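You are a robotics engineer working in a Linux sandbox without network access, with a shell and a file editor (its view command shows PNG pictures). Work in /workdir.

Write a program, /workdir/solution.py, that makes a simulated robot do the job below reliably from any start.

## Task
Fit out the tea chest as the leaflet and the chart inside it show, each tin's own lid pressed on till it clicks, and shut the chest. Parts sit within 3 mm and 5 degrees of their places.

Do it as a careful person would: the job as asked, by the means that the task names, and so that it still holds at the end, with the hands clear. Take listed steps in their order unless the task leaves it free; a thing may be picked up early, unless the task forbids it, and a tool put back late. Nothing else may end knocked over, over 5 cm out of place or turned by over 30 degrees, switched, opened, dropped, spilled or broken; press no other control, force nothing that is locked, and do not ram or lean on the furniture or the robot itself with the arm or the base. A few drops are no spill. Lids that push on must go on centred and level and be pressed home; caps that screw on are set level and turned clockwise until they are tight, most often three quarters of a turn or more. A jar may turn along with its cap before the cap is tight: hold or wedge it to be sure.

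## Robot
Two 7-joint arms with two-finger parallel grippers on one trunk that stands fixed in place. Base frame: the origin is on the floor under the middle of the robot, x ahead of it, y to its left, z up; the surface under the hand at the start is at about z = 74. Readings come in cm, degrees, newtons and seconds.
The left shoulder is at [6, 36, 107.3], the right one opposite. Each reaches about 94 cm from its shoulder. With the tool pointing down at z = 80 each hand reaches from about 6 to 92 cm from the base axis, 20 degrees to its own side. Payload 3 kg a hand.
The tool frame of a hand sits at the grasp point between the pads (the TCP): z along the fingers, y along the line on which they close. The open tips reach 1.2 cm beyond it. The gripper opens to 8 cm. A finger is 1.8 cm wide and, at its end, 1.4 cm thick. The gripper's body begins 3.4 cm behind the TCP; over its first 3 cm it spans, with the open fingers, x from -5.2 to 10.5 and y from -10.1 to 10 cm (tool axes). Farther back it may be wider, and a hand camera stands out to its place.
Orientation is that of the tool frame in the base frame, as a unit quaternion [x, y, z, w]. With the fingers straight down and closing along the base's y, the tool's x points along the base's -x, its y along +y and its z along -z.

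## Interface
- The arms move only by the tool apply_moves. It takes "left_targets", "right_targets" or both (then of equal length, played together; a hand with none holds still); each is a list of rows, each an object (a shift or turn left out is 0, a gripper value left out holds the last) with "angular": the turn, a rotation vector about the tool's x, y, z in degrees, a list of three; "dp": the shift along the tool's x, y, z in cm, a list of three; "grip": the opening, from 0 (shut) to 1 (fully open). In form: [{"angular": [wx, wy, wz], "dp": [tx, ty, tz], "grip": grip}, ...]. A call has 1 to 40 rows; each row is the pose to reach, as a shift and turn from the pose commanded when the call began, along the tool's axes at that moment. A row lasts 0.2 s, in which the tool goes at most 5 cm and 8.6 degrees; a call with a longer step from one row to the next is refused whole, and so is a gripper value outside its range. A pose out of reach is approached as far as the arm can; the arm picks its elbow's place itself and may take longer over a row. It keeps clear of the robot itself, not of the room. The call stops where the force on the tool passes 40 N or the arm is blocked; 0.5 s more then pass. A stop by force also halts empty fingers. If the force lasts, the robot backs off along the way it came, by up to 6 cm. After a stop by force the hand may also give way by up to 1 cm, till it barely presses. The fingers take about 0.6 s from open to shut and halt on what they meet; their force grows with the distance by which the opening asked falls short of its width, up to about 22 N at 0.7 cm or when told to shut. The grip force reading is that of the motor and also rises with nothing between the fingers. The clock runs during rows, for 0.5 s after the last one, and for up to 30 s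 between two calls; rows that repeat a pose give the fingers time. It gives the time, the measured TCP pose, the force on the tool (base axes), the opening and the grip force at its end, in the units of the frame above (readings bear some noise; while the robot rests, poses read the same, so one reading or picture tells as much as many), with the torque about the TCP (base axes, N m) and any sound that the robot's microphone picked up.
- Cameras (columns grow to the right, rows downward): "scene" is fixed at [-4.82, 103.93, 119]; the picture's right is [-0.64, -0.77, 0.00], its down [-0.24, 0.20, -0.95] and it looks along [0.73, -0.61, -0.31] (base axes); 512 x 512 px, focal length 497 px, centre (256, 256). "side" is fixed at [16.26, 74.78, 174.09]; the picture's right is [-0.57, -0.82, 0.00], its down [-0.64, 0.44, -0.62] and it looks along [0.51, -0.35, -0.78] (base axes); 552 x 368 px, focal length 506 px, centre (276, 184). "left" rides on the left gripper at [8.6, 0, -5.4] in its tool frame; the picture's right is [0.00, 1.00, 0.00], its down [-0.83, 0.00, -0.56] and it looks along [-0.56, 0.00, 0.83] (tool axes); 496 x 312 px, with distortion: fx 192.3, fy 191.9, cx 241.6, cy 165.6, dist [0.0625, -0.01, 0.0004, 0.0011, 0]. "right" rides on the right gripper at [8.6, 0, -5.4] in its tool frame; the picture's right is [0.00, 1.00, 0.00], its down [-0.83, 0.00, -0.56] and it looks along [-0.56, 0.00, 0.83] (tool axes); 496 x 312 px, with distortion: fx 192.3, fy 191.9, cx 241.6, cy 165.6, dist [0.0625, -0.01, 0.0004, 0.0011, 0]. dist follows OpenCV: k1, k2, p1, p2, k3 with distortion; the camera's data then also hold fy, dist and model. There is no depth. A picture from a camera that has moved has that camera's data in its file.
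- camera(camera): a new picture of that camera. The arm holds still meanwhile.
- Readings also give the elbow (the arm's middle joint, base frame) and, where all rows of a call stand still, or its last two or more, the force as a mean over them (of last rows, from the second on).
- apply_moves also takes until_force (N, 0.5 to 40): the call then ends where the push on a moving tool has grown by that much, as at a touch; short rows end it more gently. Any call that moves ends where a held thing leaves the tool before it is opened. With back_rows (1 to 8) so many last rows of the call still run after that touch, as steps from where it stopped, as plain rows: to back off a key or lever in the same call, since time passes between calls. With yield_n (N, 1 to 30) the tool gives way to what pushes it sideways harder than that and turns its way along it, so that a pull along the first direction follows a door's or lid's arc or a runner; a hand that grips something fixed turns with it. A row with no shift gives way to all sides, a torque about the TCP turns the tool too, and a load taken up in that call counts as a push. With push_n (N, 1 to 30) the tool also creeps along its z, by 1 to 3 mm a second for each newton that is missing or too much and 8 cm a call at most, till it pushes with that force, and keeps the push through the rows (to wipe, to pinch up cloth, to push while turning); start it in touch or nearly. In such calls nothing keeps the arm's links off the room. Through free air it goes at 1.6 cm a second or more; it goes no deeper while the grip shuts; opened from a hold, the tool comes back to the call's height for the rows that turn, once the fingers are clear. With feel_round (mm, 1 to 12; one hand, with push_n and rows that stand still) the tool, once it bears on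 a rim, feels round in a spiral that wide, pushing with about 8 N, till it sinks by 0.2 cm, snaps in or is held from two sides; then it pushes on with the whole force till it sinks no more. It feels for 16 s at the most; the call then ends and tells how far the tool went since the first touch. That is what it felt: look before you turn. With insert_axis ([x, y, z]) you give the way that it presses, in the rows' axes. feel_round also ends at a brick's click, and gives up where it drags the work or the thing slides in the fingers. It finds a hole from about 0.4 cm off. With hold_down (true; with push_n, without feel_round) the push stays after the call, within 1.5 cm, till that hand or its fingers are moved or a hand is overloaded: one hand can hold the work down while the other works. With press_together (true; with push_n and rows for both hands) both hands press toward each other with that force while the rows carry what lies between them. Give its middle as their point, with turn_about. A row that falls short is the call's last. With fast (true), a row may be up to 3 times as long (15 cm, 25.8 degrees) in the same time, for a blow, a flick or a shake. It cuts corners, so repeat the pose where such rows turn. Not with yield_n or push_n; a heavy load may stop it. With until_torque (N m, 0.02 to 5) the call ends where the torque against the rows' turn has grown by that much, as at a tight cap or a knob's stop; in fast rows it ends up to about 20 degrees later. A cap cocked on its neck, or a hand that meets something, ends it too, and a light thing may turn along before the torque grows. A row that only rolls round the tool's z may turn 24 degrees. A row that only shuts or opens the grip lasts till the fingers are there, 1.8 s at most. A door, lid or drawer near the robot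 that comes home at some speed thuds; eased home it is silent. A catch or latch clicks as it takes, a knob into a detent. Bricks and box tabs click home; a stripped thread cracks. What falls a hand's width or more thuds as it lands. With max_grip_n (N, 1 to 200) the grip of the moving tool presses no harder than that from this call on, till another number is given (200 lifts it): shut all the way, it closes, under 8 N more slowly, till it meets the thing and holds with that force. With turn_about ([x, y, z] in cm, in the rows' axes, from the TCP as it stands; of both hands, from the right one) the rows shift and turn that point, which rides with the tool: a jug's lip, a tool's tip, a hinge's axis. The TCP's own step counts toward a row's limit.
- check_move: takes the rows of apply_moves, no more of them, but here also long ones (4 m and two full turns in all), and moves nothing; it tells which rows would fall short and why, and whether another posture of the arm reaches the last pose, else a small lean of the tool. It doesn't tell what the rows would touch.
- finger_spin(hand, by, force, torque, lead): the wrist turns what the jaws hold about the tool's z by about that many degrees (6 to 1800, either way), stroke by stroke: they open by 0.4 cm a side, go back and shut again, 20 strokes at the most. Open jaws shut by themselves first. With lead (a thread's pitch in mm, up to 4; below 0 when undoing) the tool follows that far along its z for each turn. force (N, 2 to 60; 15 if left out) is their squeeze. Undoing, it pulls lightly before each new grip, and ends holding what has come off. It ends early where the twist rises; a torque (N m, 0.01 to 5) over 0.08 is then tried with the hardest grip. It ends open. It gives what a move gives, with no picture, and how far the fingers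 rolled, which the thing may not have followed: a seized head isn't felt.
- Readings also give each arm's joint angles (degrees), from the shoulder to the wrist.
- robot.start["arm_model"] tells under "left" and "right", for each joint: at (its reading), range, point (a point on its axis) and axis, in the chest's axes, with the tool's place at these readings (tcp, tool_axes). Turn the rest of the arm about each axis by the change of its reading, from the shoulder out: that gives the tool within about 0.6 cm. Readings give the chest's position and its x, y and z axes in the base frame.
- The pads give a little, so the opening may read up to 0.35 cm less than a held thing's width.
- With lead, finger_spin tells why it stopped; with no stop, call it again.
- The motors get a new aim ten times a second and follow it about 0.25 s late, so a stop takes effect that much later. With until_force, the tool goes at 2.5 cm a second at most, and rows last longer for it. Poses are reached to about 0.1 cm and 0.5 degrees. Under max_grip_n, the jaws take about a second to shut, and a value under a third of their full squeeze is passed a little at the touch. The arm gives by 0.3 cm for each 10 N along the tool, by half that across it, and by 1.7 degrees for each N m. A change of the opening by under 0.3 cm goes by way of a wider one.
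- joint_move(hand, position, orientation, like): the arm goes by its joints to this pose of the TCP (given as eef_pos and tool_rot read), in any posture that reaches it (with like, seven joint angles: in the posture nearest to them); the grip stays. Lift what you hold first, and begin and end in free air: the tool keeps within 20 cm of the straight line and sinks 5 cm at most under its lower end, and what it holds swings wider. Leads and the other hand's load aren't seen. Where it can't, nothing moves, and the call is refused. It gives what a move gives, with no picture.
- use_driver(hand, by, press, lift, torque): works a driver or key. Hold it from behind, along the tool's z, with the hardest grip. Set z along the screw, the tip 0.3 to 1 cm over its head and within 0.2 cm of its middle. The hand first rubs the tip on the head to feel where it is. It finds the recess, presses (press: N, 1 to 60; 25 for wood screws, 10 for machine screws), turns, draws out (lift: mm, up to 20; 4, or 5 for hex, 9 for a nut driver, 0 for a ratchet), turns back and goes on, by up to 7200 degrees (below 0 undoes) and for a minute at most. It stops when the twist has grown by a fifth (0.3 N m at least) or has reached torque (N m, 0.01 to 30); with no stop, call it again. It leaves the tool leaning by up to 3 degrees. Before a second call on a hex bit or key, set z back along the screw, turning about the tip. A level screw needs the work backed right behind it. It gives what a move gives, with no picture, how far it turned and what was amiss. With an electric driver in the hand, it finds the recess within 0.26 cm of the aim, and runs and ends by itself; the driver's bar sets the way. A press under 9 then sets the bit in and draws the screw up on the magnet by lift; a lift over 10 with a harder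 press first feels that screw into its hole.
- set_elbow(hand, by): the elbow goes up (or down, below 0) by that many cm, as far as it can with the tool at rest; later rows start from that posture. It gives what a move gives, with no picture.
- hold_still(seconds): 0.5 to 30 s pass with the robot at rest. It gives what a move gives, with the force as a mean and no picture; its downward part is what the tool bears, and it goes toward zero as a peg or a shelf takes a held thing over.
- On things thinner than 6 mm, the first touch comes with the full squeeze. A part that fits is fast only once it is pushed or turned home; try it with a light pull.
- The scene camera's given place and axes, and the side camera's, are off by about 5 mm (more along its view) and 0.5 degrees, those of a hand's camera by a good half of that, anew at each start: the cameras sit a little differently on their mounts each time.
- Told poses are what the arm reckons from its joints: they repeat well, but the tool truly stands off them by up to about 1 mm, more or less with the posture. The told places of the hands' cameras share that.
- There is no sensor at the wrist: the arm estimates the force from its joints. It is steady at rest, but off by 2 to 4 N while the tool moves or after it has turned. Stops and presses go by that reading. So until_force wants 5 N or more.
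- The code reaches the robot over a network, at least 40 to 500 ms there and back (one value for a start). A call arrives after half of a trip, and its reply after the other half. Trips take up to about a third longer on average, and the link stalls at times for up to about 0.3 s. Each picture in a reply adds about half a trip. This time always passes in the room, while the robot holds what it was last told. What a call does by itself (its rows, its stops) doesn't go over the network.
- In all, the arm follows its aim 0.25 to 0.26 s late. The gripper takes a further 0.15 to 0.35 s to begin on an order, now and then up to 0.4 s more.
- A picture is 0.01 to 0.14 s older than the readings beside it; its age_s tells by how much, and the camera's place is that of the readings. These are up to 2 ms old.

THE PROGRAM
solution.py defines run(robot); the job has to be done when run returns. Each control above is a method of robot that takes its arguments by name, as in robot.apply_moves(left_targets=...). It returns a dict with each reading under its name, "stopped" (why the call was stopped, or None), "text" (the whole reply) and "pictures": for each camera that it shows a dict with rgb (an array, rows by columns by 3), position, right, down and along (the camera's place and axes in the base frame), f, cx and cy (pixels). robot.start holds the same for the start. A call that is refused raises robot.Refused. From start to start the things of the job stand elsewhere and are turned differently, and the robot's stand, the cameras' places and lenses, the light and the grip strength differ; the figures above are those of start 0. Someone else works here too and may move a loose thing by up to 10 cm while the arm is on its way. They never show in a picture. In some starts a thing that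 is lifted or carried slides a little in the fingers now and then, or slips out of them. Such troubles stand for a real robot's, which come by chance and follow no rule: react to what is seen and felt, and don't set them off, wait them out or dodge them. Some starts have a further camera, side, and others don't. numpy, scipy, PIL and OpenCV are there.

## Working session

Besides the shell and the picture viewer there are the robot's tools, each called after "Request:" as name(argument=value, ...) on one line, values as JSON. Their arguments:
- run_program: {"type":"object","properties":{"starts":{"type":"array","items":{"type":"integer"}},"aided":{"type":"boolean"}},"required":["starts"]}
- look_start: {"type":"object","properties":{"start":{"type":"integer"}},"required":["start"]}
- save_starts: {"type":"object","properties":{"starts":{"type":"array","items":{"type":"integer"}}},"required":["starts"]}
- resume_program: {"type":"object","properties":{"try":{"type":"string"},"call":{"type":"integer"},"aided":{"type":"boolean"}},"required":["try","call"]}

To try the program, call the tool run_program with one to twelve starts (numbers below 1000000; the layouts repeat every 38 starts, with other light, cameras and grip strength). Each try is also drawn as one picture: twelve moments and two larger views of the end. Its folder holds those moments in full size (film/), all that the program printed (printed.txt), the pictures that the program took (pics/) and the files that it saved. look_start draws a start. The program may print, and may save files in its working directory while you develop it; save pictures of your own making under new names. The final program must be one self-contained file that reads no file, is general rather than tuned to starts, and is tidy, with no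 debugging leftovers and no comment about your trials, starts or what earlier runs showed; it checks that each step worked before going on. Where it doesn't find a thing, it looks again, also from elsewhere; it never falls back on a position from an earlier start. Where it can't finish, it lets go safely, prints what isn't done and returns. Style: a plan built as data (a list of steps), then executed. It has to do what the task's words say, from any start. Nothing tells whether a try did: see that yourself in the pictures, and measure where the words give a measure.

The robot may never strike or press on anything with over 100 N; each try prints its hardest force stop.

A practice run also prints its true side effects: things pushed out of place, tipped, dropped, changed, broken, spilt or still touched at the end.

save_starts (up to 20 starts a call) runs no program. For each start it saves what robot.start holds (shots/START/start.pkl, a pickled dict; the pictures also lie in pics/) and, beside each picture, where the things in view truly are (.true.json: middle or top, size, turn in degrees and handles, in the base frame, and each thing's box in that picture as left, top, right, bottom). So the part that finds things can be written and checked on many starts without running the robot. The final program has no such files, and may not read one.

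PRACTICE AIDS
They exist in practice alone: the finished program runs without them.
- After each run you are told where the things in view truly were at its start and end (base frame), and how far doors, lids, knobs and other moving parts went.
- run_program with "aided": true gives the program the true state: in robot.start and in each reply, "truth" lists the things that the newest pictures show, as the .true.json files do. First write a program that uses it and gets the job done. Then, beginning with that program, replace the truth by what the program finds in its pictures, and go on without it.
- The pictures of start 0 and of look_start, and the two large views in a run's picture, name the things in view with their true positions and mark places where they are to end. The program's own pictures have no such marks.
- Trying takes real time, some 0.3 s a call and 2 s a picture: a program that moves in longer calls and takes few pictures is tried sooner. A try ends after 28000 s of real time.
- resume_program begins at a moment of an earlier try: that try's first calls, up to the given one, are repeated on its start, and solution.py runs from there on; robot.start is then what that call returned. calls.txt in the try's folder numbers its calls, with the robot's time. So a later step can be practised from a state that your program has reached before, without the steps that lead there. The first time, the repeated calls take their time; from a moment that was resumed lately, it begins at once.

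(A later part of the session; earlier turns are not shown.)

Request:
run_program(starts=[13,37,1,2,4,5,7,10,19,23,25,32])

```text
start 13: the program ran to its end; ended at 224 s after 127 calls; force stops 0; side effects: none; picture: runs/019_start13/film.png
truly, at the start (base frame, cm): tea chest middle [69.2, 27.2, 76.7], turned -113.0 degrees; long divider middle [87.5, -4.5, 76.9], turned -90.0 degrees; short divider middle [82.5, 3.0, 76.9], turned -90.0 degrees; short divider middle [82.5, -12.0, 76.9], turned -90.0 degrees; short divider middle [77.5, -4.5, 76.9], turned -90.0 degrees; green tea tin middle [73.0, 49.4, 78.0], turned -104.0 degrees; red tea tin middle [64.0, 66.6, 78.0], turned -90.0 degrees; yellow tea tin middle [82.0, 58.0, 78.0], turned -76.0 degrees; blue tea tin middle [64.0, 49.4, 78.0], turned -104.0 degrees; white tea tin middle [73.0, 66.6, 78.0], turned -90.0 degrees; purple tea tin middle [64.0, 58.0, 78.0], turned -76.0 degrees; tea infuser middle [82.0, 66.6, 78.2], turned 180.0 degrees; small honey jar middle [73.0, 58.0, 78.1], turned -90.0 degrees; green tin lid middle [70.8, -4.5, 75.6], turned 180.0 degrees; red tin lid middle [62.2, -13.7, 75.6], turned 180.0 degrees; yellow tin lid middle [62.2, 4.7, 75.6], turned 180.0 degrees
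truly, at the end (base frame, cm): tea chest middle [69.2, 27.2, 76.7], turned -113.0 degrees; long divider middle [87.5, -4.5, 76.9], turned -90.0 degrees; short divider middle [82.5, 3.0, 76.9], turned -90.0 degrees; short divider middle [82.5, -12.0, 76.9], turned -90.0 degrees; short divider middle [77.5, -4.5, 76.9], turned -90.0 degrees; green tea tin middle [73.0, 49.4, 78.0], turned -104.0 degrees; red tea tin middle [64.0, 66.6, 78.0], turned -90.0 degrees; yellow tea tin middle [82.0, 58.0, 78.0], turned -76.0 degrees; blue tea tin middle [64.0, 49.4, 78.0], turned -104.0 degrees; white tea tin middle [73.0, 66.6, 78.0], turned -90.0 degrees; purple tea tin middle [64.0, 58.0, 78.0], turned -76.0 degrees; tea infuser middle [82.0, 66.6, 78.2], turned 180.0 degrees; small honey jar middle [73.0, 58.0, 78.1], turned -90.0 degrees; green tin lid middle [70.8, -4.5, 75.6], turned 180.0 degrees; red tin lid middle [62.2, -13.7, 75.6], turned 180.0 degrees; yellow tin lid middle [62.2, 4.7, 75.6], turned 180.0 degrees
Trying to find the chest and the parts, and read the chart: something is in the left hand's way.
Trying to find the chest and the parts, and read the chart: something is in the left hand's way.
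Trying to find the chest and the parts, and read the chart: something is in the left hand's way.
Trying to find the chest and the parts, and read the chart: something is in the left hand's way.
Not done: find the chest and the parts, and read the chart; draw the tray of dividers within reach; fit the long divider; fit the second short divider; fit the third short divider; fit the first short divider; push the tray back; fill cell 1 of the back row; fill cell 2 of the back row; fill cell 3 of the back row; fill cell 4 of the back row; fill cell 1 of the front row; fill cell 2 of the front row; fill cell 3 of the front row; fill cell 4 of the front row; press the green lid on; press the red lid on; press the yellow lid on; press the blue lid on; press the white lid on; press the purple lid on; shut the chest

start 37: the program ran to its end; ended at 161 s after 127 calls; force stops 0; side effects: none; picture: runs/019_start37/film.png
truly, at the start (base frame, cm): tea chest middle [76.4, 29.3, 76.7], turned -93.0 degrees; long divider middle [87.5, -4.5, 76.9], turned -90.0 degrees; short divider middle [82.5, 3.0, 76.9], turned -90.0 degrees; short divider middle [82.5, -12.0, 76.9], turned -90.0 degrees; short divider middle [77.5, -4.5, 76.9], turned -90.0 degrees; green tea tin middle [74.4, 50.6, 78.0], turned -99.0 degrees; red tea tin middle [63.8, 66.8, 78.0], turned -85.0 degrees; yellow tea tin middle [82.5, 60.0, 78.0], turned -71.0 degrees; blue tea tin middle [65.4, 49.7, 78.0], turned -99.0 degrees; white tea tin middle [72.7, 67.7, 78.0], turned -85.0 degrees; purple tea tin middle [64.6, 58.3, 78.0], turned -71.0 degrees; tea infuser middle [81.7, 68.6, 78.2], turned -175.0 degrees; small honey jar middle [73.5, 59.1, 78.1], turned -85.0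 degrees; green tin lid middle [70.8, -4.5, 75.6], turned 180.0 degrees; red tin lid middle [62.2, -13.7, 75.6], turned 180.0 degrees; yellow tin lid middle [62.2, 4.7, 75.6], turned 180.0 degrees
truly, at the end (base frame, cm): tea chest middle [76.4, 29.3, 76.7], turned -93.0 degrees; long divider middle [87.5, -4.5, 76.9], turned -90.0 degrees; short divider middle [82.5, 3.0, 76.9], turned -90.0 degrees; short divider middle [82.5, -12.0, 76.9], turned -90.0 degrees; short divider middle [77.5, -4.5, 76.9], turned -90.0 degrees; green tea tin middle [74.4, 50.6, 78.0], turned -99.0 degrees; red tea tin middle [63.8, 66.8, 78.0], turned -85.0 degrees; yellow tea tin middle [82.5, 60.0, 78.0], turned -71.0 degrees; blue tea tin middle [65.4, 49.7, 78.0], turned -99.0 degrees; white tea tin middle [72.7, 67.7, 78.0], turned -85.0 degrees; purple tea tin middle [64.6, 58.3, 78.0], turned -71.0 degrees; tea infuser middle [81.7, 68.6, 78.2], turned -175.0 degrees; small honey jar middle [73.5, 59.1, 78.1], turned -85.0 degrees; green tin lid middle [70.8, -4.5, 75.6], turned 180.0 degrees; red tin lid middle [62.2, -13.7, 75.6], turned 180.0 degrees; yellow tin lid middle [62.2, 4.7, 75.6], turned 180.0 degrees
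Trying to find the chest and the parts, and read the chart: something is in the left hand's way.
Trying to find the chest and the parts, and read the chart: something is in the left hand's way.
Trying to find the chest and the parts, and read the chart: something is in the left hand's way.
Trying to find the chest and the parts, and read the chart: something is in the left hand's way.
Not done: find the chest and the parts, and read the chart; draw the tray of dividers within reach; fit the long divider; fit the second short divider; fit the third short divider; fit the first short divider; push the tray back; fill cell 1 of the back row; fill cell 2 of the back row; fill cell 3 of the back row; fill cell 4 of the back row; fill cell 1 of the front row; fill cell 2 of the front row; fill cell 3 of the front row; fill cell 4 of the front row; press the green lid on; press the red lid on; press the yellow lid on; press the blue lid on; press the white lid on; press the purple lid on; shut the chest

start 1: the program ran to its end; ended at 157 s after 127 calls; force stops 0; side effects: none; picture: runs/019_start1/film.png
truly, at the start (base frame, cm): tea chest middle [73.5, 27.1, 76.7], turned -93.0 degrees; long divider middle [87.0, -6.2, 76.9], turned -97.0 degrees; short divider middle [83.0, 1.8, 76.9], turned -97.0 degrees; short divider middle [81.2, -13.0, 76.9], turned -97.0 degrees; short divider middle [77.1, -5.0, 76.9], turned -97.0 degrees; green tea tin middle [73.0, 49.4, 78.0], turned -104.0 degrees; red tea tin middle [64.0, 66.6, 78.0], turned -90.0 degrees; yellow tea tin middle [82.0, 58.0, 78.0], turned -76.0 degrees; blue tea tin middle [64.0, 49.4, 78.0], turned -104.0 degrees; white tea tin middle [73.0, 66.6, 78.0], turned -90.0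 degrees; purple tea tin middle [64.0, 58.0, 78.0], turned -76.0 degrees; tea infuser middle [82.0, 66.6, 78.2], turned 180.0 degrees; small honey jar middle [73.0, 58.0, 78.1], turned -90.0 degrees; green tin lid middle [70.5, -4.2, 75.6], turned 173.0 degrees; red tin lid middle [60.8, -12.3, 75.6], turned 173.0 degrees; yellow tin lid middle [63.0, 6.0, 75.6], turned 173.0 degrees
truly, at the end (base frame, cm): tea chest middle [73.5, 27.1, 76.7], turned -93.0 degrees; long divider middle [87.0, -6.2, 76.9], turned -97.0 degrees; short divider middle [83.0, 1.8, 76.9], turned -97.0 degrees; short divider middle [81.2, -13.0, 76.9], turned -97.0 degrees; short divider middle [77.1, -5.0, 76.9], turned -97.0 degrees; green tea tin middle [73.0, 49.4, 78.0], turned -104.0 degrees; red tea tin middle [64.0, 66.6, 78.0], turned -90.0 degrees; yellow tea tin middle [82.0, 58.0, 78.0], turned -76.0 degrees; blue tea tin middle [64.0, 49.4, 78.0], turned -104.0 degrees; white tea tin middle [73.0, 66.6, 78.0], turned -90.0 degrees; purple tea tin middle [64.0, 58.0, 78.0], turned -76.0 degrees; tea infuser middle [82.0, 66.6, 78.2], turned 180.0 degrees; small honey jar middle [73.0, 58.0, 78.1], turned -90.0 degrees; green tin lid middle [70.5, -4.2, 75.6], turned 173.0 degrees; red tin lid middle [60.8, -12.3, 75.6], turned 173.0 degrees; yellow tin lid middle [63.0, 6.0, 75.6], turned 173.0 degrees
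Trying to find the chest and the parts, and read the chart: something is in the left hand's way.
Trying to find the chest and the parts, and read the chart: something is in the left hand's way.
Trying to find the chest and the parts, and read the chart: something is in the left hand's way.
Trying to find the chest and the parts, and read the chart: something is in the left hand's way.
Not done: find the chest and the parts, and read the chart; draw the tray of dividers within reach; fit the long divider; fit the second short divider; fit the third short divider; fit the first short divider; push the tray back; fill cell 1 of the back row; fill cell 2 of the back row; fill cell 3 of the back row; fill cell 4 of the back row; fill cell 1 of the front row; fill cell 2 of the front row; fill cell 3 of the front row; fill cell 4 of the front row; press the green lid on; press the red lid on; press the yellow lid on; press the blue lid on; press the white lid on; press the purple lid on; shut the chest

start 2: the program ran to its end; ended at 210 s after 127 calls; force stops 0; side effects: none; picture: runs/019_start2/film.png
truly, at the start (base frame, cm): tea chest middle [74.6, 27.8, 76.7], turned -76.0 degrees; long divider middle [87.5, -4.5, 76.9], turned -90.0 degrees; short divider middle [82.5, 3.0, 76.9], turned -90.0 degrees; short divider middle [82.5, -12.0, 76.9], turned -90.0 degrees; short divider middle [77.5, -4.5, 76.9], turned -90.0 degrees; green tea tin middle [72.7, 49.4, 78.0], turned -106.0 degrees; red tea tin middle [64.5, 67.0, 78.0], turned -92.0 degrees; yellow tea tin middle [82.1, 57.6, 78.0], turned -78.0 degrees; blue tea tin middle [63.7, 49.8, 78.0], turned -106.0 degrees; white tea tin middle [73.4, 66.6, 78.0], turned -92.0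 degrees; purple tea tin middle [64.1, 58.4, 78.0], turned -78.0 degrees; tea infuser middle [82.4, 66.2, 78.2], turned 178.0 degrees; small honey jar middle [73.1, 58.0, 78.1], turned -92.0 degrees; green tin lid middle [70.8, -4.5, 75.6], turned 180.0 degrees; red tin lid middle [62.2, -13.7, 75.6], turned 180.0 degrees; yellow tin lid middle [62.2, 4.7, 75.6], turned 180.0 degrees
truly, at the end (base frame, cm): tea chest middle [74.6, 27.8, 76.7], turned -76.0 degrees; long divider middle [87.5, -4.5, 76.9], turned -90.0 degrees; short divider middle [82.5, 3.0, 76.9], turned -90.0 degrees; short divider middle [82.5, -12.0, 76.9], turned -90.0 degrees; short divider middle [77.5, -4.5, 76.9], turned -90.0 degrees; green tea tin middle [72.7, 49.4, 78.0], turned -106.0 degrees; red tea tin middle [64.5, 67.0, 78.0], turned -92.0 degrees; yellow tea tin middle [82.1, 57.6, 78.0], turned -78.0 degrees; blue tea tin middle [63.7, 49.8, 78.0], turned -106.0 degrees; white tea tin middle [73.4, 66.6, 78.0], turned -92.0 degrees; purple tea tin middle [64.1, 58.4, 78.0], turned -78.0 degrees; tea infuser middle [82.4, 66.2, 78.2], turned 178.0 degrees; small honey jar middle [73.1, 58.0, 78.1], turned -92.0 degrees; green tin lid middle [70.8, -4.5, 75.6], turned 180.0 degrees; red tin lid middle [62.2, -13.7, 75.6], turned 180.0 degrees; yellow tin lid middle [62.2, 4.7, 75.6], turned 180.0 degrees
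Trying to find the chest and the parts, and read the chart: something is in the left hand's way.
Trying to find the chest and the parts, and read the chart: something is in the left hand's way.
Trying to find the chest and the parts, and read the chart: something is in the left hand's way.
Trying to find the chest and the parts, and read the chart: something is in the left hand's way.
Not done: find the chest and the parts, and read the chart; draw the tray of dividers within reach; fit the long divider; fit the second short divider; fit the third short divider; fit the first short divider; push the tray back; fill cell 1 of the back row; fill cell 2 of the back row; fill cell 3 of the back row; fill cell 4 of the back row; fill cell 1 of the front row; fill cell 2 of the front row; fill cell 3 of the front row; fill cell 4 of the front row; press the green lid on; press the red lid on; press the yellow lid on; press the blue lid on; press the white lid on; press the purple lid on; shut the chest

start 4: the program ran to its end; ended at 208 s after 127 calls; force stops 0; side effects: none; picture: runs/019_start4/film.png
truly, at the start (base frame, cm): tea chest middle [69.7, 28.3, 76.7], turned -105.0 degrees; long divider middle [87.4, -2.6, 76.9], turned -88.0 degrees; short divider middle [82.2, 4.7, 76.9], turned -88.0 degrees; short divider middle [82.7, -10.3, 76.9], turned -88.0 degrees; short divider middle [77.4, -2.9, 76.9], turned -88.0 degrees; green tea tin middle [73.1, 49.5, 78.0], turned -103.0 degrees; red tea tin middle [64.0, 66.6, 78.0], turned -89.0 degrees; yellow tea tin middle [82.1, 58.2, 78.0], turned -75.0 degrees; blue tea tin middle [64.1, 49.4, 78.0], turned -103.0 degrees; white tea tin middle [73.0, 66.7, 78.0], turned -89.0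 degrees; purple tea tin middle [64.1, 58.0, 78.0], turned -75.0 degrees; tea infuser middle [82.0, 66.8, 78.2], turned -179.0 degrees; small honey jar middle [73.1, 58.1, 78.1], turned -89.0 degrees; green tin lid middle [70.7, -3.2, 75.6], turned -178.0 degrees; red tin lid middle [62.4, -12.6, 75.6], turned -178.0 degrees; yellow tin lid middle [61.9, 5.8, 75.6], turned -178.0 degrees
truly, at the end (base frame, cm): tea chest middle [69.7, 28.3, 76.7], turned -105.0 degrees; long divider middle [87.4, -2.6, 76.9], turned -88.0 degrees; short divider middle [82.2, 4.7, 76.9], turned -88.0 degrees; short divider middle [82.7, -10.3, 76.9], turned -88.0 degrees; short divider middle [77.4, -2.9, 76.9], turned -88.0 degrees; green tea tin middle [73.1, 49.5, 78.0], turned -103.0 degrees; red tea tin middle [64.0, 66.6, 78.0], turned -89.0 degrees; yellow tea tin middle [82.1, 58.2, 78.0], turned -75.0 degrees; blue tea tin middle [64.1, 49.4, 78.0], turned -103.0 degrees; white tea tin middle [73.0, 66.7, 78.0], turned -89.0 degrees; purple tea tin middle [64.1, 58.0, 78.0], turned -75.0 degrees; tea infuser middle [82.0, 66.8, 78.2], turned -179.0 degrees; small honey jar middle [73.1, 58.1, 78.1], turned -89.0 degrees; green tin lid middle [70.7, -3.2, 75.6], turned -178.0 degrees; red tin lid middle [62.4, -12.6, 75.6], turned -178.0 degrees; yellow tin lid middle [61.9, 5.8, 75.6], turned -178.0 degrees
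Trying to find the chest and the parts, and read the chart: something is in the left hand's way.
Trying to find the chest and the parts, and read the chart: something is in the left hand's way.
Trying to find the chest and the parts, and read the chart: something is in the left hand's way.
Trying to find the chest and the parts, and read the chart: something is in the left hand's way.
Not done: find the chest and the parts, and read the chart; draw the tray of dividers within reach; fit the long divider; fit the second short divider; fit the third short divider; fit the first short divider; push the tray back; fill cell 1 of the back row; fill cell 2 of the back row; fill cell 3 of the back row; fill cell 4 of the back row; fill cell 1 of the front row; fill cell 2 of the front row; fill cell 3 of the front row; fill cell 4 of the front row; press the green lid on; press the red lid on; press the yellow lid on; press the blue lid on; press the white lid on; press the purple lid on; shut the chest

start 5: the program ran to its end; ended at 191 s after 127 calls; force stops 0; side effects: none; picture: runs/019_start5/film.png
truly, at the start (base frame, cm): tea chest middle [72.1, 27.2, 76.7], turned -105.0 degrees; long divider middle [87.7, -6.3, 76.9], turned -91.0 degrees; short divider middle [82.9, 1.3, 76.9], turned -91.0 degrees; short divider middle [82.5, -13.7, 76.9], turned -91.0 degrees; short divider middle [77.7, -6.1, 76.9], turned -91.0 degrees; green tea tin middle [73.0, 49.4, 78.0], turned -104.0 degrees; red tea tin middle [64.0, 66.6, 78.0], turned -90.0 degrees; yellow tea tin middle [82.0, 58.0, 78.0], turned -76.0 degrees; blue tea tin middle [64.0, 49.4, 78.0], turned -104.0 degrees; white tea tin middle [73.0, 66.6, 78.0], turned -90.0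 degrees; purple tea tin middle [64.0, 58.0, 78.0], turned -76.0 degrees; tea infuser middle [82.0, 66.6, 78.2], turned 180.0 degrees; small honey jar middle [73.0, 58.0, 78.1], turned -90.0 degrees; green tin lid middle [71.0, -5.9, 75.6], turned 179.0 degrees; red tin lid middle [62.1, -14.9, 75.6], turned 179.0 degrees; yellow tin lid middle [62.6, 3.5, 75.6], turned 179.0 degrees
truly, at the end (base frame, cm): tea chest middle [72.1, 27.2, 76.7], turned -105.0 degrees; long divider middle [87.7, -6.3, 76.9], turned -91.0 degrees; short divider middle [82.9, 1.3, 76.9], turned -91.0 degrees; short divider middle [82.5, -13.7, 76.9], turned -91.0 degrees; short divider middle [77.7, -6.1, 76.9], turned -91.0 degrees; green tea tin middle [73.0, 49.4, 78.0], turned -104.0 degrees; red tea tin middle [64.0, 66.6, 78.0], turned -90.0 degrees; yellow tea tin middle [82.0, 58.0, 78.0], turned -76.0 degrees; blue tea tin middle [64.0, 49.4, 78.0], turned -104.0 degrees; white tea tin middle [73.0, 66.6, 78.0], turned -90.0 degrees; purple tea tin middle [64.0, 58.0, 78.0], turned -76.0 degrees; tea infuser middle [82.0, 66.6, 78.2], turned 180.0 degrees; small honey jar middle [73.0, 58.0, 78.1], turned -90.0 degrees; green tin lid middle [71.0, -5.9, 75.6], turned 179.0 degrees; red tin lid middle [62.1, -14.9, 75.6], turned 179.0 degrees; yellow tin lid middle [62.6, 3.5, 75.6], turned 179.0 degrees
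Trying to find the chest and the parts, and read the chart: something is in the left hand's way.
Trying to find the chest and the parts, and read the chart: something is in the left hand's way.
Trying to find the chest and the parts, and read the chart: something is in the left hand's way.
Trying to find the chest and the parts, and read the chart: something is in the left hand's way.
Not done: find the chest and the parts, and read the chart; draw the tray of dividers within reach; fit the long divider; fit the second short divider; fit the third short divider; fit the first short divider; push the tray back; fill cell 1 of the back row; fill cell 2 of the back row; fill cell 3 of the back row; fill cell 4 of the back row; fill cell 1 of the front row; fill cell 2 of the front row; fill cell 3 of the front row; fill cell 4 of the front row; press the green lid on; press the red lid on; press the yellow lid on; press the blue lid on; press the white lid on; press the purple lid on; shut the chest

start 7: the program ran to its end; ended at 167 s after 127 calls; force stops 0; side effects: none; picture: runs/019_start7/film.png
truly, at the start (base frame, cm): tea chest middle [68.3, 26.0, 76.7], turned -80.0 degrees; long divider middle [87.5, -5.1, 76.9], turned -88.0 degrees; short divider middle [82.3, 2.2, 76.9], turned -88.0 degrees; short divider middle [82.8, -12.8, 76.9], turned -88.0 degrees; short divider middle [77.5, -5.4, 76.9], turned -88.0 degrees; green tea tin middle [73.2, 50.0, 78.0], turned -103.0 degrees; red tea tin middle [64.1, 67.1, 78.0], turned -89.0 degrees; yellow tea tin middle [82.2, 58.7, 78.0], turned -75.0 degrees; blue tea tin middle [64.2, 49.9, 78.0], turned -103.0 degrees; white tea tin middle [73.1, 67.2, 78.0], turned -89.0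 degrees; purple tea tin middle [64.2, 58.5, 78.0], turned -75.0 degrees; tea infuser middle [82.1, 67.3, 78.2], turned -179.0 degrees; small honey jar middle [73.2, 58.6, 78.1], turned -89.0 degrees; green tin lid middle [70.8, -5.7, 75.6], turned -178.0 degrees; red tin lid middle [62.6, -15.2, 75.6], turned -178.0 degrees; yellow tin lid middle [61.9, 3.2, 75.6], turned -178.0 degrees
truly, at the end (base frame, cm): tea chest middle [68.3, 26.0, 76.7], turned -80.0 degrees; long divider middle [87.5, -5.1, 76.9], turned -88.0 degrees; short divider middle [82.3, 2.2, 76.9], turned -88.0 degrees; short divider middle [82.8, -12.8, 76.9], turned -88.0 degrees; short divider middle [77.5, -5.4, 76.9], turned -88.0 degrees; green tea tin middle [73.2, 50.0, 78.0], turned -103.0 degrees; red tea tin middle [64.1, 67.1, 78.0], turned -89.0 degrees; yellow tea tin middle [82.2, 58.7, 78.0], turned -75.0 degrees; blue tea tin middle [64.2, 49.9, 78.0], turned -103.0 degrees; white tea tin middle [73.1, 67.2, 78.0], turned -89.0 degrees; purple tea tin middle [64.2, 58.5, 78.0], turned -75.0 degrees; tea infuser middle [82.1, 67.3, 78.2], turned -179.0 degrees; small honey jar middle [73.2, 58.6, 78.1], turned -89.0 degrees; green tin lid middle [70.8, -5.7, 75.6], turned -178.0 degrees; red tin lid middle [62.6, -15.2, 75.6], turned -178.0 degrees; yellow tin lid middle [61.9, 3.2, 75.6], turned -178.0 degrees
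Trying to find the chest and the parts, and read the chart: something is in the left hand's way.
Trying to find the chest and the parts, and read the chart: something is in the left hand's way.
Trying to find the chest and the parts, and read the chart: something is in the left hand's way.
Trying to find the chest and the parts, and read the chart: something is in the left hand's way.
Not done: find the chest and the parts, and read the chart; draw the tray of dividers within reach; fit the long divider; fit the second short divider; fit the third short divider; fit the first short divider; push the tray back; fill cell 1 of the back row; fill cell 2 of the back row; fill cell 3 of the back row; fill cell 4 of the back row; fill cell 1 of the front row; fill cell 2 of the front row; fill cell 3 of the front row; fill cell 4 of the front row; press the green lid on; press the red lid on; press the yellow lid on; press the blue lid on; press the white lid on; press the purple lid on; shut the chest

start 10: the program ran to its end; ended at 174 s after 127 calls; force stops 0; side effects: none; picture: runs/019_start10/film.png
truly, at the start (base frame, cm): tea chest middle [75.8, 28.3, 76.7], turned -85.0 degrees; long divider middle [87.1, -4.4, 76.9], turned -86.0 degrees; short divider middle [81.6, 2.8, 76.9], turned -86.0 degrees; short divider middle [82.6, -12.2, 76.9], turned -86.0 degrees; short divider middle [77.1, -5.1, 76.9], turned -86.0 degrees; green tea tin middle [74.3, 51.0, 78.0], turned -98.0 degrees; red tea tin middle [63.5, 67.1, 78.0], turned -84.0 degrees; yellow tea tin middle [82.4, 60.5, 78.0], turned -70.0 degrees; blue tea tin middle [65.4, 50.0, 78.0], turned -98.0 degrees; white tea tin middle [72.5, 68.1, 78.0], turned -84.0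 degrees; purple tea tin middle [64.5, 58.5, 78.0], turned -70.0 degrees; tea infuser middle [81.4, 69.0, 78.2], turned -174.0 degrees; small honey jar middle [73.4, 59.5, 78.1], turned -84.0 degrees; green tin lid middle [70.4, -5.5, 75.6], turned -176.0 degrees; red tin lid middle [62.5, -15.3, 75.6], turned -176.0 degrees; yellow tin lid middle [61.2, 3.0, 75.6], turned -176.0 degrees
truly, at the end (base frame, cm): tea chest middle [75.8, 28.3, 76.7], turned -85.0 degrees; long divider middle [87.1, -4.4, 76.9], turned -86.0 degrees; short divider middle [81.6, 2.8, 76.9], turned -86.0 degrees; short divider middle [82.6, -12.2, 76.9], turned -86.0 degrees; short divider middle [77.1, -5.1, 76.9], turned -86.0 degrees; green tea tin middle [74.3, 51.0, 78.0], turned -98.0 degrees; red tea tin middle [63.5, 67.1, 78.0], turned -84.0 degrees; yellow tea tin middle [82.4, 60.5, 78.0], turned -70.0 degrees; blue tea tin middle [65.4, 50.0, 78.0], turned -98.0 degrees; white tea tin middle [72.5, 68.1, 78.0], turned -84.0 degrees; purple tea tin middle [64.5, 58.5, 78.0], turned -70.0 degrees; tea infuser middle [81.4, 69.0, 78.2], turned -174.0 degrees; small honey jar middle [73.4, 59.5, 78.1], turned -84.0 degrees; green tin lid middle [70.4, -5.5, 75.6], turned -176.0 degrees; red tin lid middle [62.5, -15.3, 75.6], turned -176.0 degrees; yellow tin lid middle [61.2, 3.0, 75.6], turned -176.0 degrees
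Trying to find the chest and the parts, and read the chart: something is in the left hand's way.
Trying to find the chest and the parts, and read the chart: something is in the left hand's way.
Trying to find the chest and the parts, and read the chart: something is in the left hand's way.
Trying to find the chest and the parts, and read the chart: something is in the left hand's way.
Not done: find the chest and the parts, and read the chart; draw the tray of dividers within reach; fit the long divider; fit the second short divider; fit the third short divider; fit the first short divider; push the tray back; fill cell 1 of the back row; fill cell 2 of the back row; fill cell 3 of the back row; fill cell 4 of the back row; fill cell 1 of the front row; fill cell 2 of the front row; fill cell 3 of the front row; fill cell 4 of the front row; press the green lid on; press the red lid on; press the yellow lid on; press the blue lid on; press the white lid on; press the purple lid on; shut the chest

start 19: the program ran to its end; ended at 209 s after 127 calls; force stops 0; side effects: none; picture: runs/019_start19/film.png
truly, at the start (base frame, cm): tea chest middle [69.2, 27.6, 76.7], turned -103.0 degrees; long divider middle [87.9, -4.0, 76.9], turned -81.0 degrees; short divider middle [81.8, 2.7, 76.9], turned -81.0 degrees; short divider middle [84.1, -12.1, 76.9], turned -81.0 degrees; short divider middle [78.0, -5.5, 76.9], turned -81.0 degrees; green tea tin middle [73.0, 49.4, 78.0], turned -104.0 degrees; red tea tin middle [64.0, 66.6, 78.0], turned -90.0 degrees; yellow tea tin middle [82.0, 58.0, 78.0], turned -76.0 degrees; blue tea tin middle [64.0, 49.4, 78.0], turned -104.0 degrees; white tea tin middle [73.0, 66.6, 78.0], turned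 -90.0 degrees; purple tea tin middle [64.0, 58.0, 78.0], turned -76.0 degrees; tea infuser middle [82.0, 66.6, 78.2], turned 180.0 degrees; small honey jar middle [73.0, 58.0, 78.1], turned -90.0 degrees; green tin lid middle [71.4, -6.5, 75.6], turned -171.0 degrees; red tin lid middle [64.3, -16.9, 75.6], turned -171.0 degrees; yellow tin lid middle [61.5, 1.3, 75.6], turned -171.0 degrees
truly, at the end (base frame, cm): tea chest middle [69.2, 27.6, 76.7], turned -103.0 degrees; long divider middle [87.9, -4.0, 76.9], turned -81.0 degrees; short divider middle [81.8, 2.7, 76.9], turned -81.0 degrees; short divider middle [84.1, -12.1, 76.9], turned -81.0 degrees; short divider middle [78.0, -5.5, 76.9], turned -81.0 degrees; green tea tin middle [73.0, 49.4, 78.0], turned -104.0 degrees; red tea tin middle [64.0, 66.6, 78.0], turned -90.0 degrees; yellow tea tin middle [82.0, 58.0, 78.0], turned -76.0 degrees; blue tea tin middle [64.0, 49.4, 78.0], turned -104.0 degrees; white tea tin middle [73.0, 66.6, 78.0], turned -90.0 degrees; purple tea tin middle [64.0, 58.0, 78.0], turned -76.0 degrees; tea infuser middle [82.0, 66.6, 78.2], turned 180.0 degrees; small honey jar middle [73.0, 58.0, 78.1], turned -90.0 degrees; green tin lid middle [71.4, -6.5, 75.6], turned -171.0 degrees; red tin lid middle [64.3, -16.9, 75.6], turned -171.0 degrees; yellow tin lid middle [61.5, 1.3, 75.6], turned -171.0 degrees
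Trying to find the chest and the parts, and read the chart: something is in the left hand's way.
Trying to find the chest and the parts, and read the chart: something is in the left hand's way.
Trying to find the chest and the parts, and read the chart: something is in the left hand's way.
Trying to find the chest and the parts, and read the chart: something is in the left hand's way.
Not done: find the chest and the parts, and read the chart; draw the tray of dividers within reach; fit the long divider; fit the second short divider; fit the third short divider; fit the first short divider; push the tray back; fill cell 1 of the back row; fill cell 2 of the back row; fill cell 3 of the back row; fill cell 4 of the back row; fill cell 1 of the front row; fill cell 2 of the front row; fill cell 3 of the front row; fill cell 4 of the front row; press the green lid on; press the red lid on; press the yellow lid on; press the blue lid on; press the white lid on; press the purple lid on; shut the chest

start 23: the program ran to its end; ended at 187 s after 127 calls; force stops 0; side effects: none; picture: runs/019_start23/film.png
truly, at the start (base frame, cm): tea chest middle [72.7, 28.4, 76.7], turned -108.0 degrees; long divider middle [87.4, -4.3, 76.9], turned -91.0 degrees; short divider middle [82.6, 3.4, 76.9], turned -91.0 degrees; short divider middle [82.2, -11.6, 76.9], turned -91.0 degrees; short divider middle [77.4, -4.0, 76.9], turned -91.0 degrees; green tea tin middle [73.0, 49.4, 78.0], turned -104.0 degrees; red tea tin middle [64.0, 66.6, 78.0], turned -90.0 degrees; yellow tea tin middle [82.0, 58.0, 78.0], turned -76.0 degrees; blue tea tin middle [64.0, 49.4, 78.0], turned -104.0 degrees; white tea tin middle [73.0, 66.6, 78.0], turned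 -90.0 degrees; purple tea tin middle [64.0, 58.0, 78.0], turned -76.0 degrees; tea infuser middle [82.0, 66.6, 78.2], turned 180.0 degrees; small honey jar middle [73.0, 58.0, 78.1], turned -90.0 degrees; green tin lid middle [70.7, -3.9, 75.6], turned 179.0 degrees; red tin lid middle [61.9, -12.9, 75.6], turned 179.0 degrees; yellow tin lid middle [62.4, 5.5, 75.6], turned 179.0 degrees
truly, at the end (base frame, cm): tea chest middle [66.9, 26.4, 76.7], turned -105.0 degrees; long divider middle [87.4, -4.3, 76.9], turned -91.0 degrees; short divider middle [82.6, 3.4, 76.9], turned -91.0 degrees; short divider middle [82.2, -11.6, 76.9], turned -91.0 degrees; short divider middle [77.4, -4.0, 76.9], turned -91.0 degrees; green tea tin middle [73.0, 49.4, 78.0], turned -104.0 degrees; red tea tin middle [64.0, 66.6, 78.0], turned -90.0 degrees; yellow tea tin middle [82.0, 58.0, 78.0], turned -76.0 degrees; blue tea tin middle [64.0, 49.4, 78.0], turned -104.0 degrees; white tea tin middle [73.0, 66.6, 78.0], turned -90.0 degrees; purple tea tin middle [64.0, 58.0, 78.0], turned -76.0 degrees; tea infuser middle [82.0, 66.6, 78.2], turned 180.0 degrees; small honey jar middle [73.0, 58.0, 78.1], turned -90.0 degrees; green tin lid middle [70.7, -3.9, 75.6], turned 179.0 degrees; red tin lid middle [61.9, -12.9, 75.6], turned 179.0 degrees; yellow tin lid middle [62.4, 5.5, 75.6], turned 179.0 degrees
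Trying to find the chest and the parts, and read the chart: something is in the left hand's way.
Trying to find the chest and the parts, and read the chart: something is in the left hand's way.
Trying to find the chest and the parts, and read the chart: something is in the left hand's way.
Trying to find the chest and the parts, and read the chart: something is in the left hand's way.
Not done: find the chest and the parts, and read the chart; draw the tray of dividers within reach; fit the long divider; fit the second short divider; fit the third short divider; fit the first short divider; push the tray back; fill cell 1 of the back row; fill cell 2 of the back row; fill cell 3 of the back row; fill cell 4 of the back row; fill cell 1 of the front row; fill cell 2 of the front row; fill cell 3 of the front row; fill cell 4 of the front row; press the green lid on; press the red lid on; press the yellow lid on; press the blue lid on; press the white lid on; press the purple lid on; shut the chest

start 25: the program ran to its end; ended at 173 s after 127 calls; force stops 0; side effects: none; picture: runs/019_start25/film.png
truly, at the start (base frame, cm): tea chest middle [76.4, 25.1, 76.7], turned -73.0 degrees; long divider middle [87.5, -6.0, 76.9], turned -84.0 degrees; short divider middle [81.7, 0.9, 76.9], turned -84.0 degrees; short divider middle [83.3, -14.0, 76.9], turned -84.0 degrees; short divider middle [77.5, -7.1, 76.9], turned -84.0 degrees; green tea tin middle [73.1, 48.8, 78.0], turned -104.0 degrees; red tea tin middle [64.0, 65.9, 78.0], turned -90.0 degrees; yellow tea tin middle [82.1, 57.4, 78.0], turned -76.0 degrees; blue tea tin middle [64.1, 48.7, 78.0], turned -104.0 degrees; white tea tin middle [73.0, 66.0, 78.0], turned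 -90.0 degrees; purple tea tin middle [64.1, 57.3, 78.0], turned -76.0 degrees; tea infuser middle [82.0, 66.0, 78.2], turned -180.0 degrees; small honey jar middle [73.1, 57.4, 78.1], turned -90.0 degrees; green tin lid middle [70.9, -7.8, 75.6], turned -174.0 degrees; red tin lid middle [63.3, -17.9, 75.6], turned -174.0 degrees; yellow tin lid middle [61.3, 0.4, 75.6], turned -174.0 degrees
truly, at the end (base frame, cm): tea chest middle [76.4, 25.1, 76.7], turned -73.0 degrees; long divider middle [87.5, -6.0, 76.9], turned -84.0 degrees; short divider middle [81.7, 0.9, 76.9], turned -84.0 degrees; short divider middle [83.3, -14.0, 76.9], turned -84.0 degrees; short divider middle [77.5, -7.1, 76.9], turned -84.0 degrees; green tea tin middle [73.1, 48.8, 78.0], turned -104.0 degrees; red tea tin middle [64.0, 65.9, 78.0], turned -90.0 degrees; yellow tea tin middle [82.1, 57.4, 78.0], turned -76.0 degrees; blue tea tin middle [64.1, 48.7, 78.0], turned -104.0 degrees; white tea tin middle [73.0, 66.0, 78.0], turned -90.0 degrees; purple tea tin middle [64.1, 57.3, 78.0], turned -76.0 degrees; tea infuser middle [82.0, 66.0, 78.2], turned -180.0 degrees; small honey jar middle [73.1, 57.4, 78.1], turned -90.0 degrees; green tin lid middle [70.9, -7.8, 75.6], turned -174.0 degrees; red tin lid middle [63.3, -17.9, 75.6], turned -174.0 degrees; yellow tin lid middle [61.3, 0.4, 75.6], turned -174.0 degrees
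Trying to find the chest and the parts, and read the chart: something is in the left hand's way.
Trying to find the chest and the parts, and read the chart: something is in the left hand's way.
Trying to find the chest and the parts, and read the chart: something is in the left hand's way.
Trying to find the chest and the parts, and read the chart: something is in the left hand's way.
Not done: find the chest and the parts, and read the chart; draw the tray of dividers within reach; fit the long divider; fit the second short divider; fit the third short divider; fit the first short divider; push the tray back; fill cell 1 of the back row; fill cell 2 of the back row; fill cell 3 of the back row; fill cell 4 of the back row; fill cell 1 of the front row; fill cell 2 of the front row; fill cell 3 of the front row; fill cell 4 of the front row; press the green lid on; press the red lid on; press the yellow lid on; press the blue lid on; press the white lid on; press the purple lid on; shut the chest

start 32: the program ran to its end; ended at 201 s after 127 calls; force stops 0; side effects: none; picture: runs/019_start32/film.png
truly, at the start (base frame, cm): tea chest middle [68.3, 27.9, 76.7], turned -74.0 degrees; long divider middle [87.8, -3.5, 76.9], turned -88.0 degrees; short divider middle [82.5, 3.9, 76.9], turned -88.0 degrees; short divider middle [83.0, -11.1, 76.9], turned -88.0 degrees; short divider middle [77.8, -3.7, 76.9], turned -88.0 degrees; green tea tin middle [72.9, 50.9, 78.0], turned -103.0 degrees; red tea tin middle [63.7, 68.0, 78.0], turned -89.0 degrees; yellow tea tin middle [81.8, 59.6, 78.0], turned -75.0 degrees; blue tea tin middle [63.9, 50.8, 78.0], turned -103.0 degrees; white tea tin middle [72.7, 68.1, 78.0], turned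 -89.0 degrees; purple tea tin middle [63.8, 59.4, 78.0], turned -75.0 degrees; tea infuser middle [81.7, 68.2, 78.2], turned -179.0 degrees; small honey jar middle [72.8, 59.5, 78.1], turned -89.0 degrees; green tin lid middle [71.1, -3.9, 75.6], turned -178.0 degrees; red tin lid middle [62.7, -13.4, 75.6], turned -178.0 degrees; yellow tin lid middle [62.2, 5.0, 75.6], turned -178.0 degrees
truly, at the end (base frame, cm): tea chest middle [68.3, 27.9, 76.7], turned -74.0 degrees; long divider middle [87.8, -3.5, 76.9], turned -88.0 degrees; short divider middle [82.5, 3.9, 76.9], turned -88.0 degrees; short divider middle [83.0, -11.1, 76.9], turned -88.0 degrees; short divider middle [77.8, -3.7, 76.9], turned -88.0 degrees; green tea tin middle [72.9, 50.9, 78.0], turned -103.0 degrees; red tea tin middle [63.7, 68.0, 78.0], turned -89.0 degrees; yellow tea tin middle [81.8, 59.6, 78.0], turned -75.0 degrees; blue tea tin middle [63.9, 50.8, 78.0], turned -103.0 degrees; white tea tin middle [72.7, 68.1, 78.0], turned -89.0 degrees; purple tea tin middle [63.8, 59.4, 78.0], turned -75.0 degrees; tea infuser middle [81.7, 68.2, 78.2], turned -179.0 degrees; small honey jar middle [72.8, 59.5, 78.1], turned -89.0 degrees; green tin lid middle [71.1, -3.9, 75.6], turned -178.0 degrees; red tin lid middle [62.7, -13.4, 75.6], turned -178.0 degrees; yellow tin lid middle [62.2, 5.0, 75.6], turned -178.0 degrees
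Trying to find the chest and the parts, and read the chart: something is in the left hand's way.
Trying to find the chest and the parts, and read the chart: something is in the left hand's way.
Trying to find the chest and the parts, and read the chart: something is in the left hand's way.
Trying to find the chest and the parts, and read the chart: something is in the left hand's way.
Not done: find the chest and the parts, and read the chart; draw the tray of dividers within reach; fit the long divider; fit the second short divider; fit the third short divider; fit the first short divider; push the tray back; fill cell 1 of the back row; fill cell 2 of the back row; fill cell 3 of the back row; fill cell 4 of the back row; fill cell 1 of the front row; fill cell 2 of the front row; fill cell 3 of the front row; fill cell 4 of the front row; press the green lid on; press the red lid on; press the yellow lid on; press the blue lid on; press the white lid on; press the purple lid on; shut the chest
```

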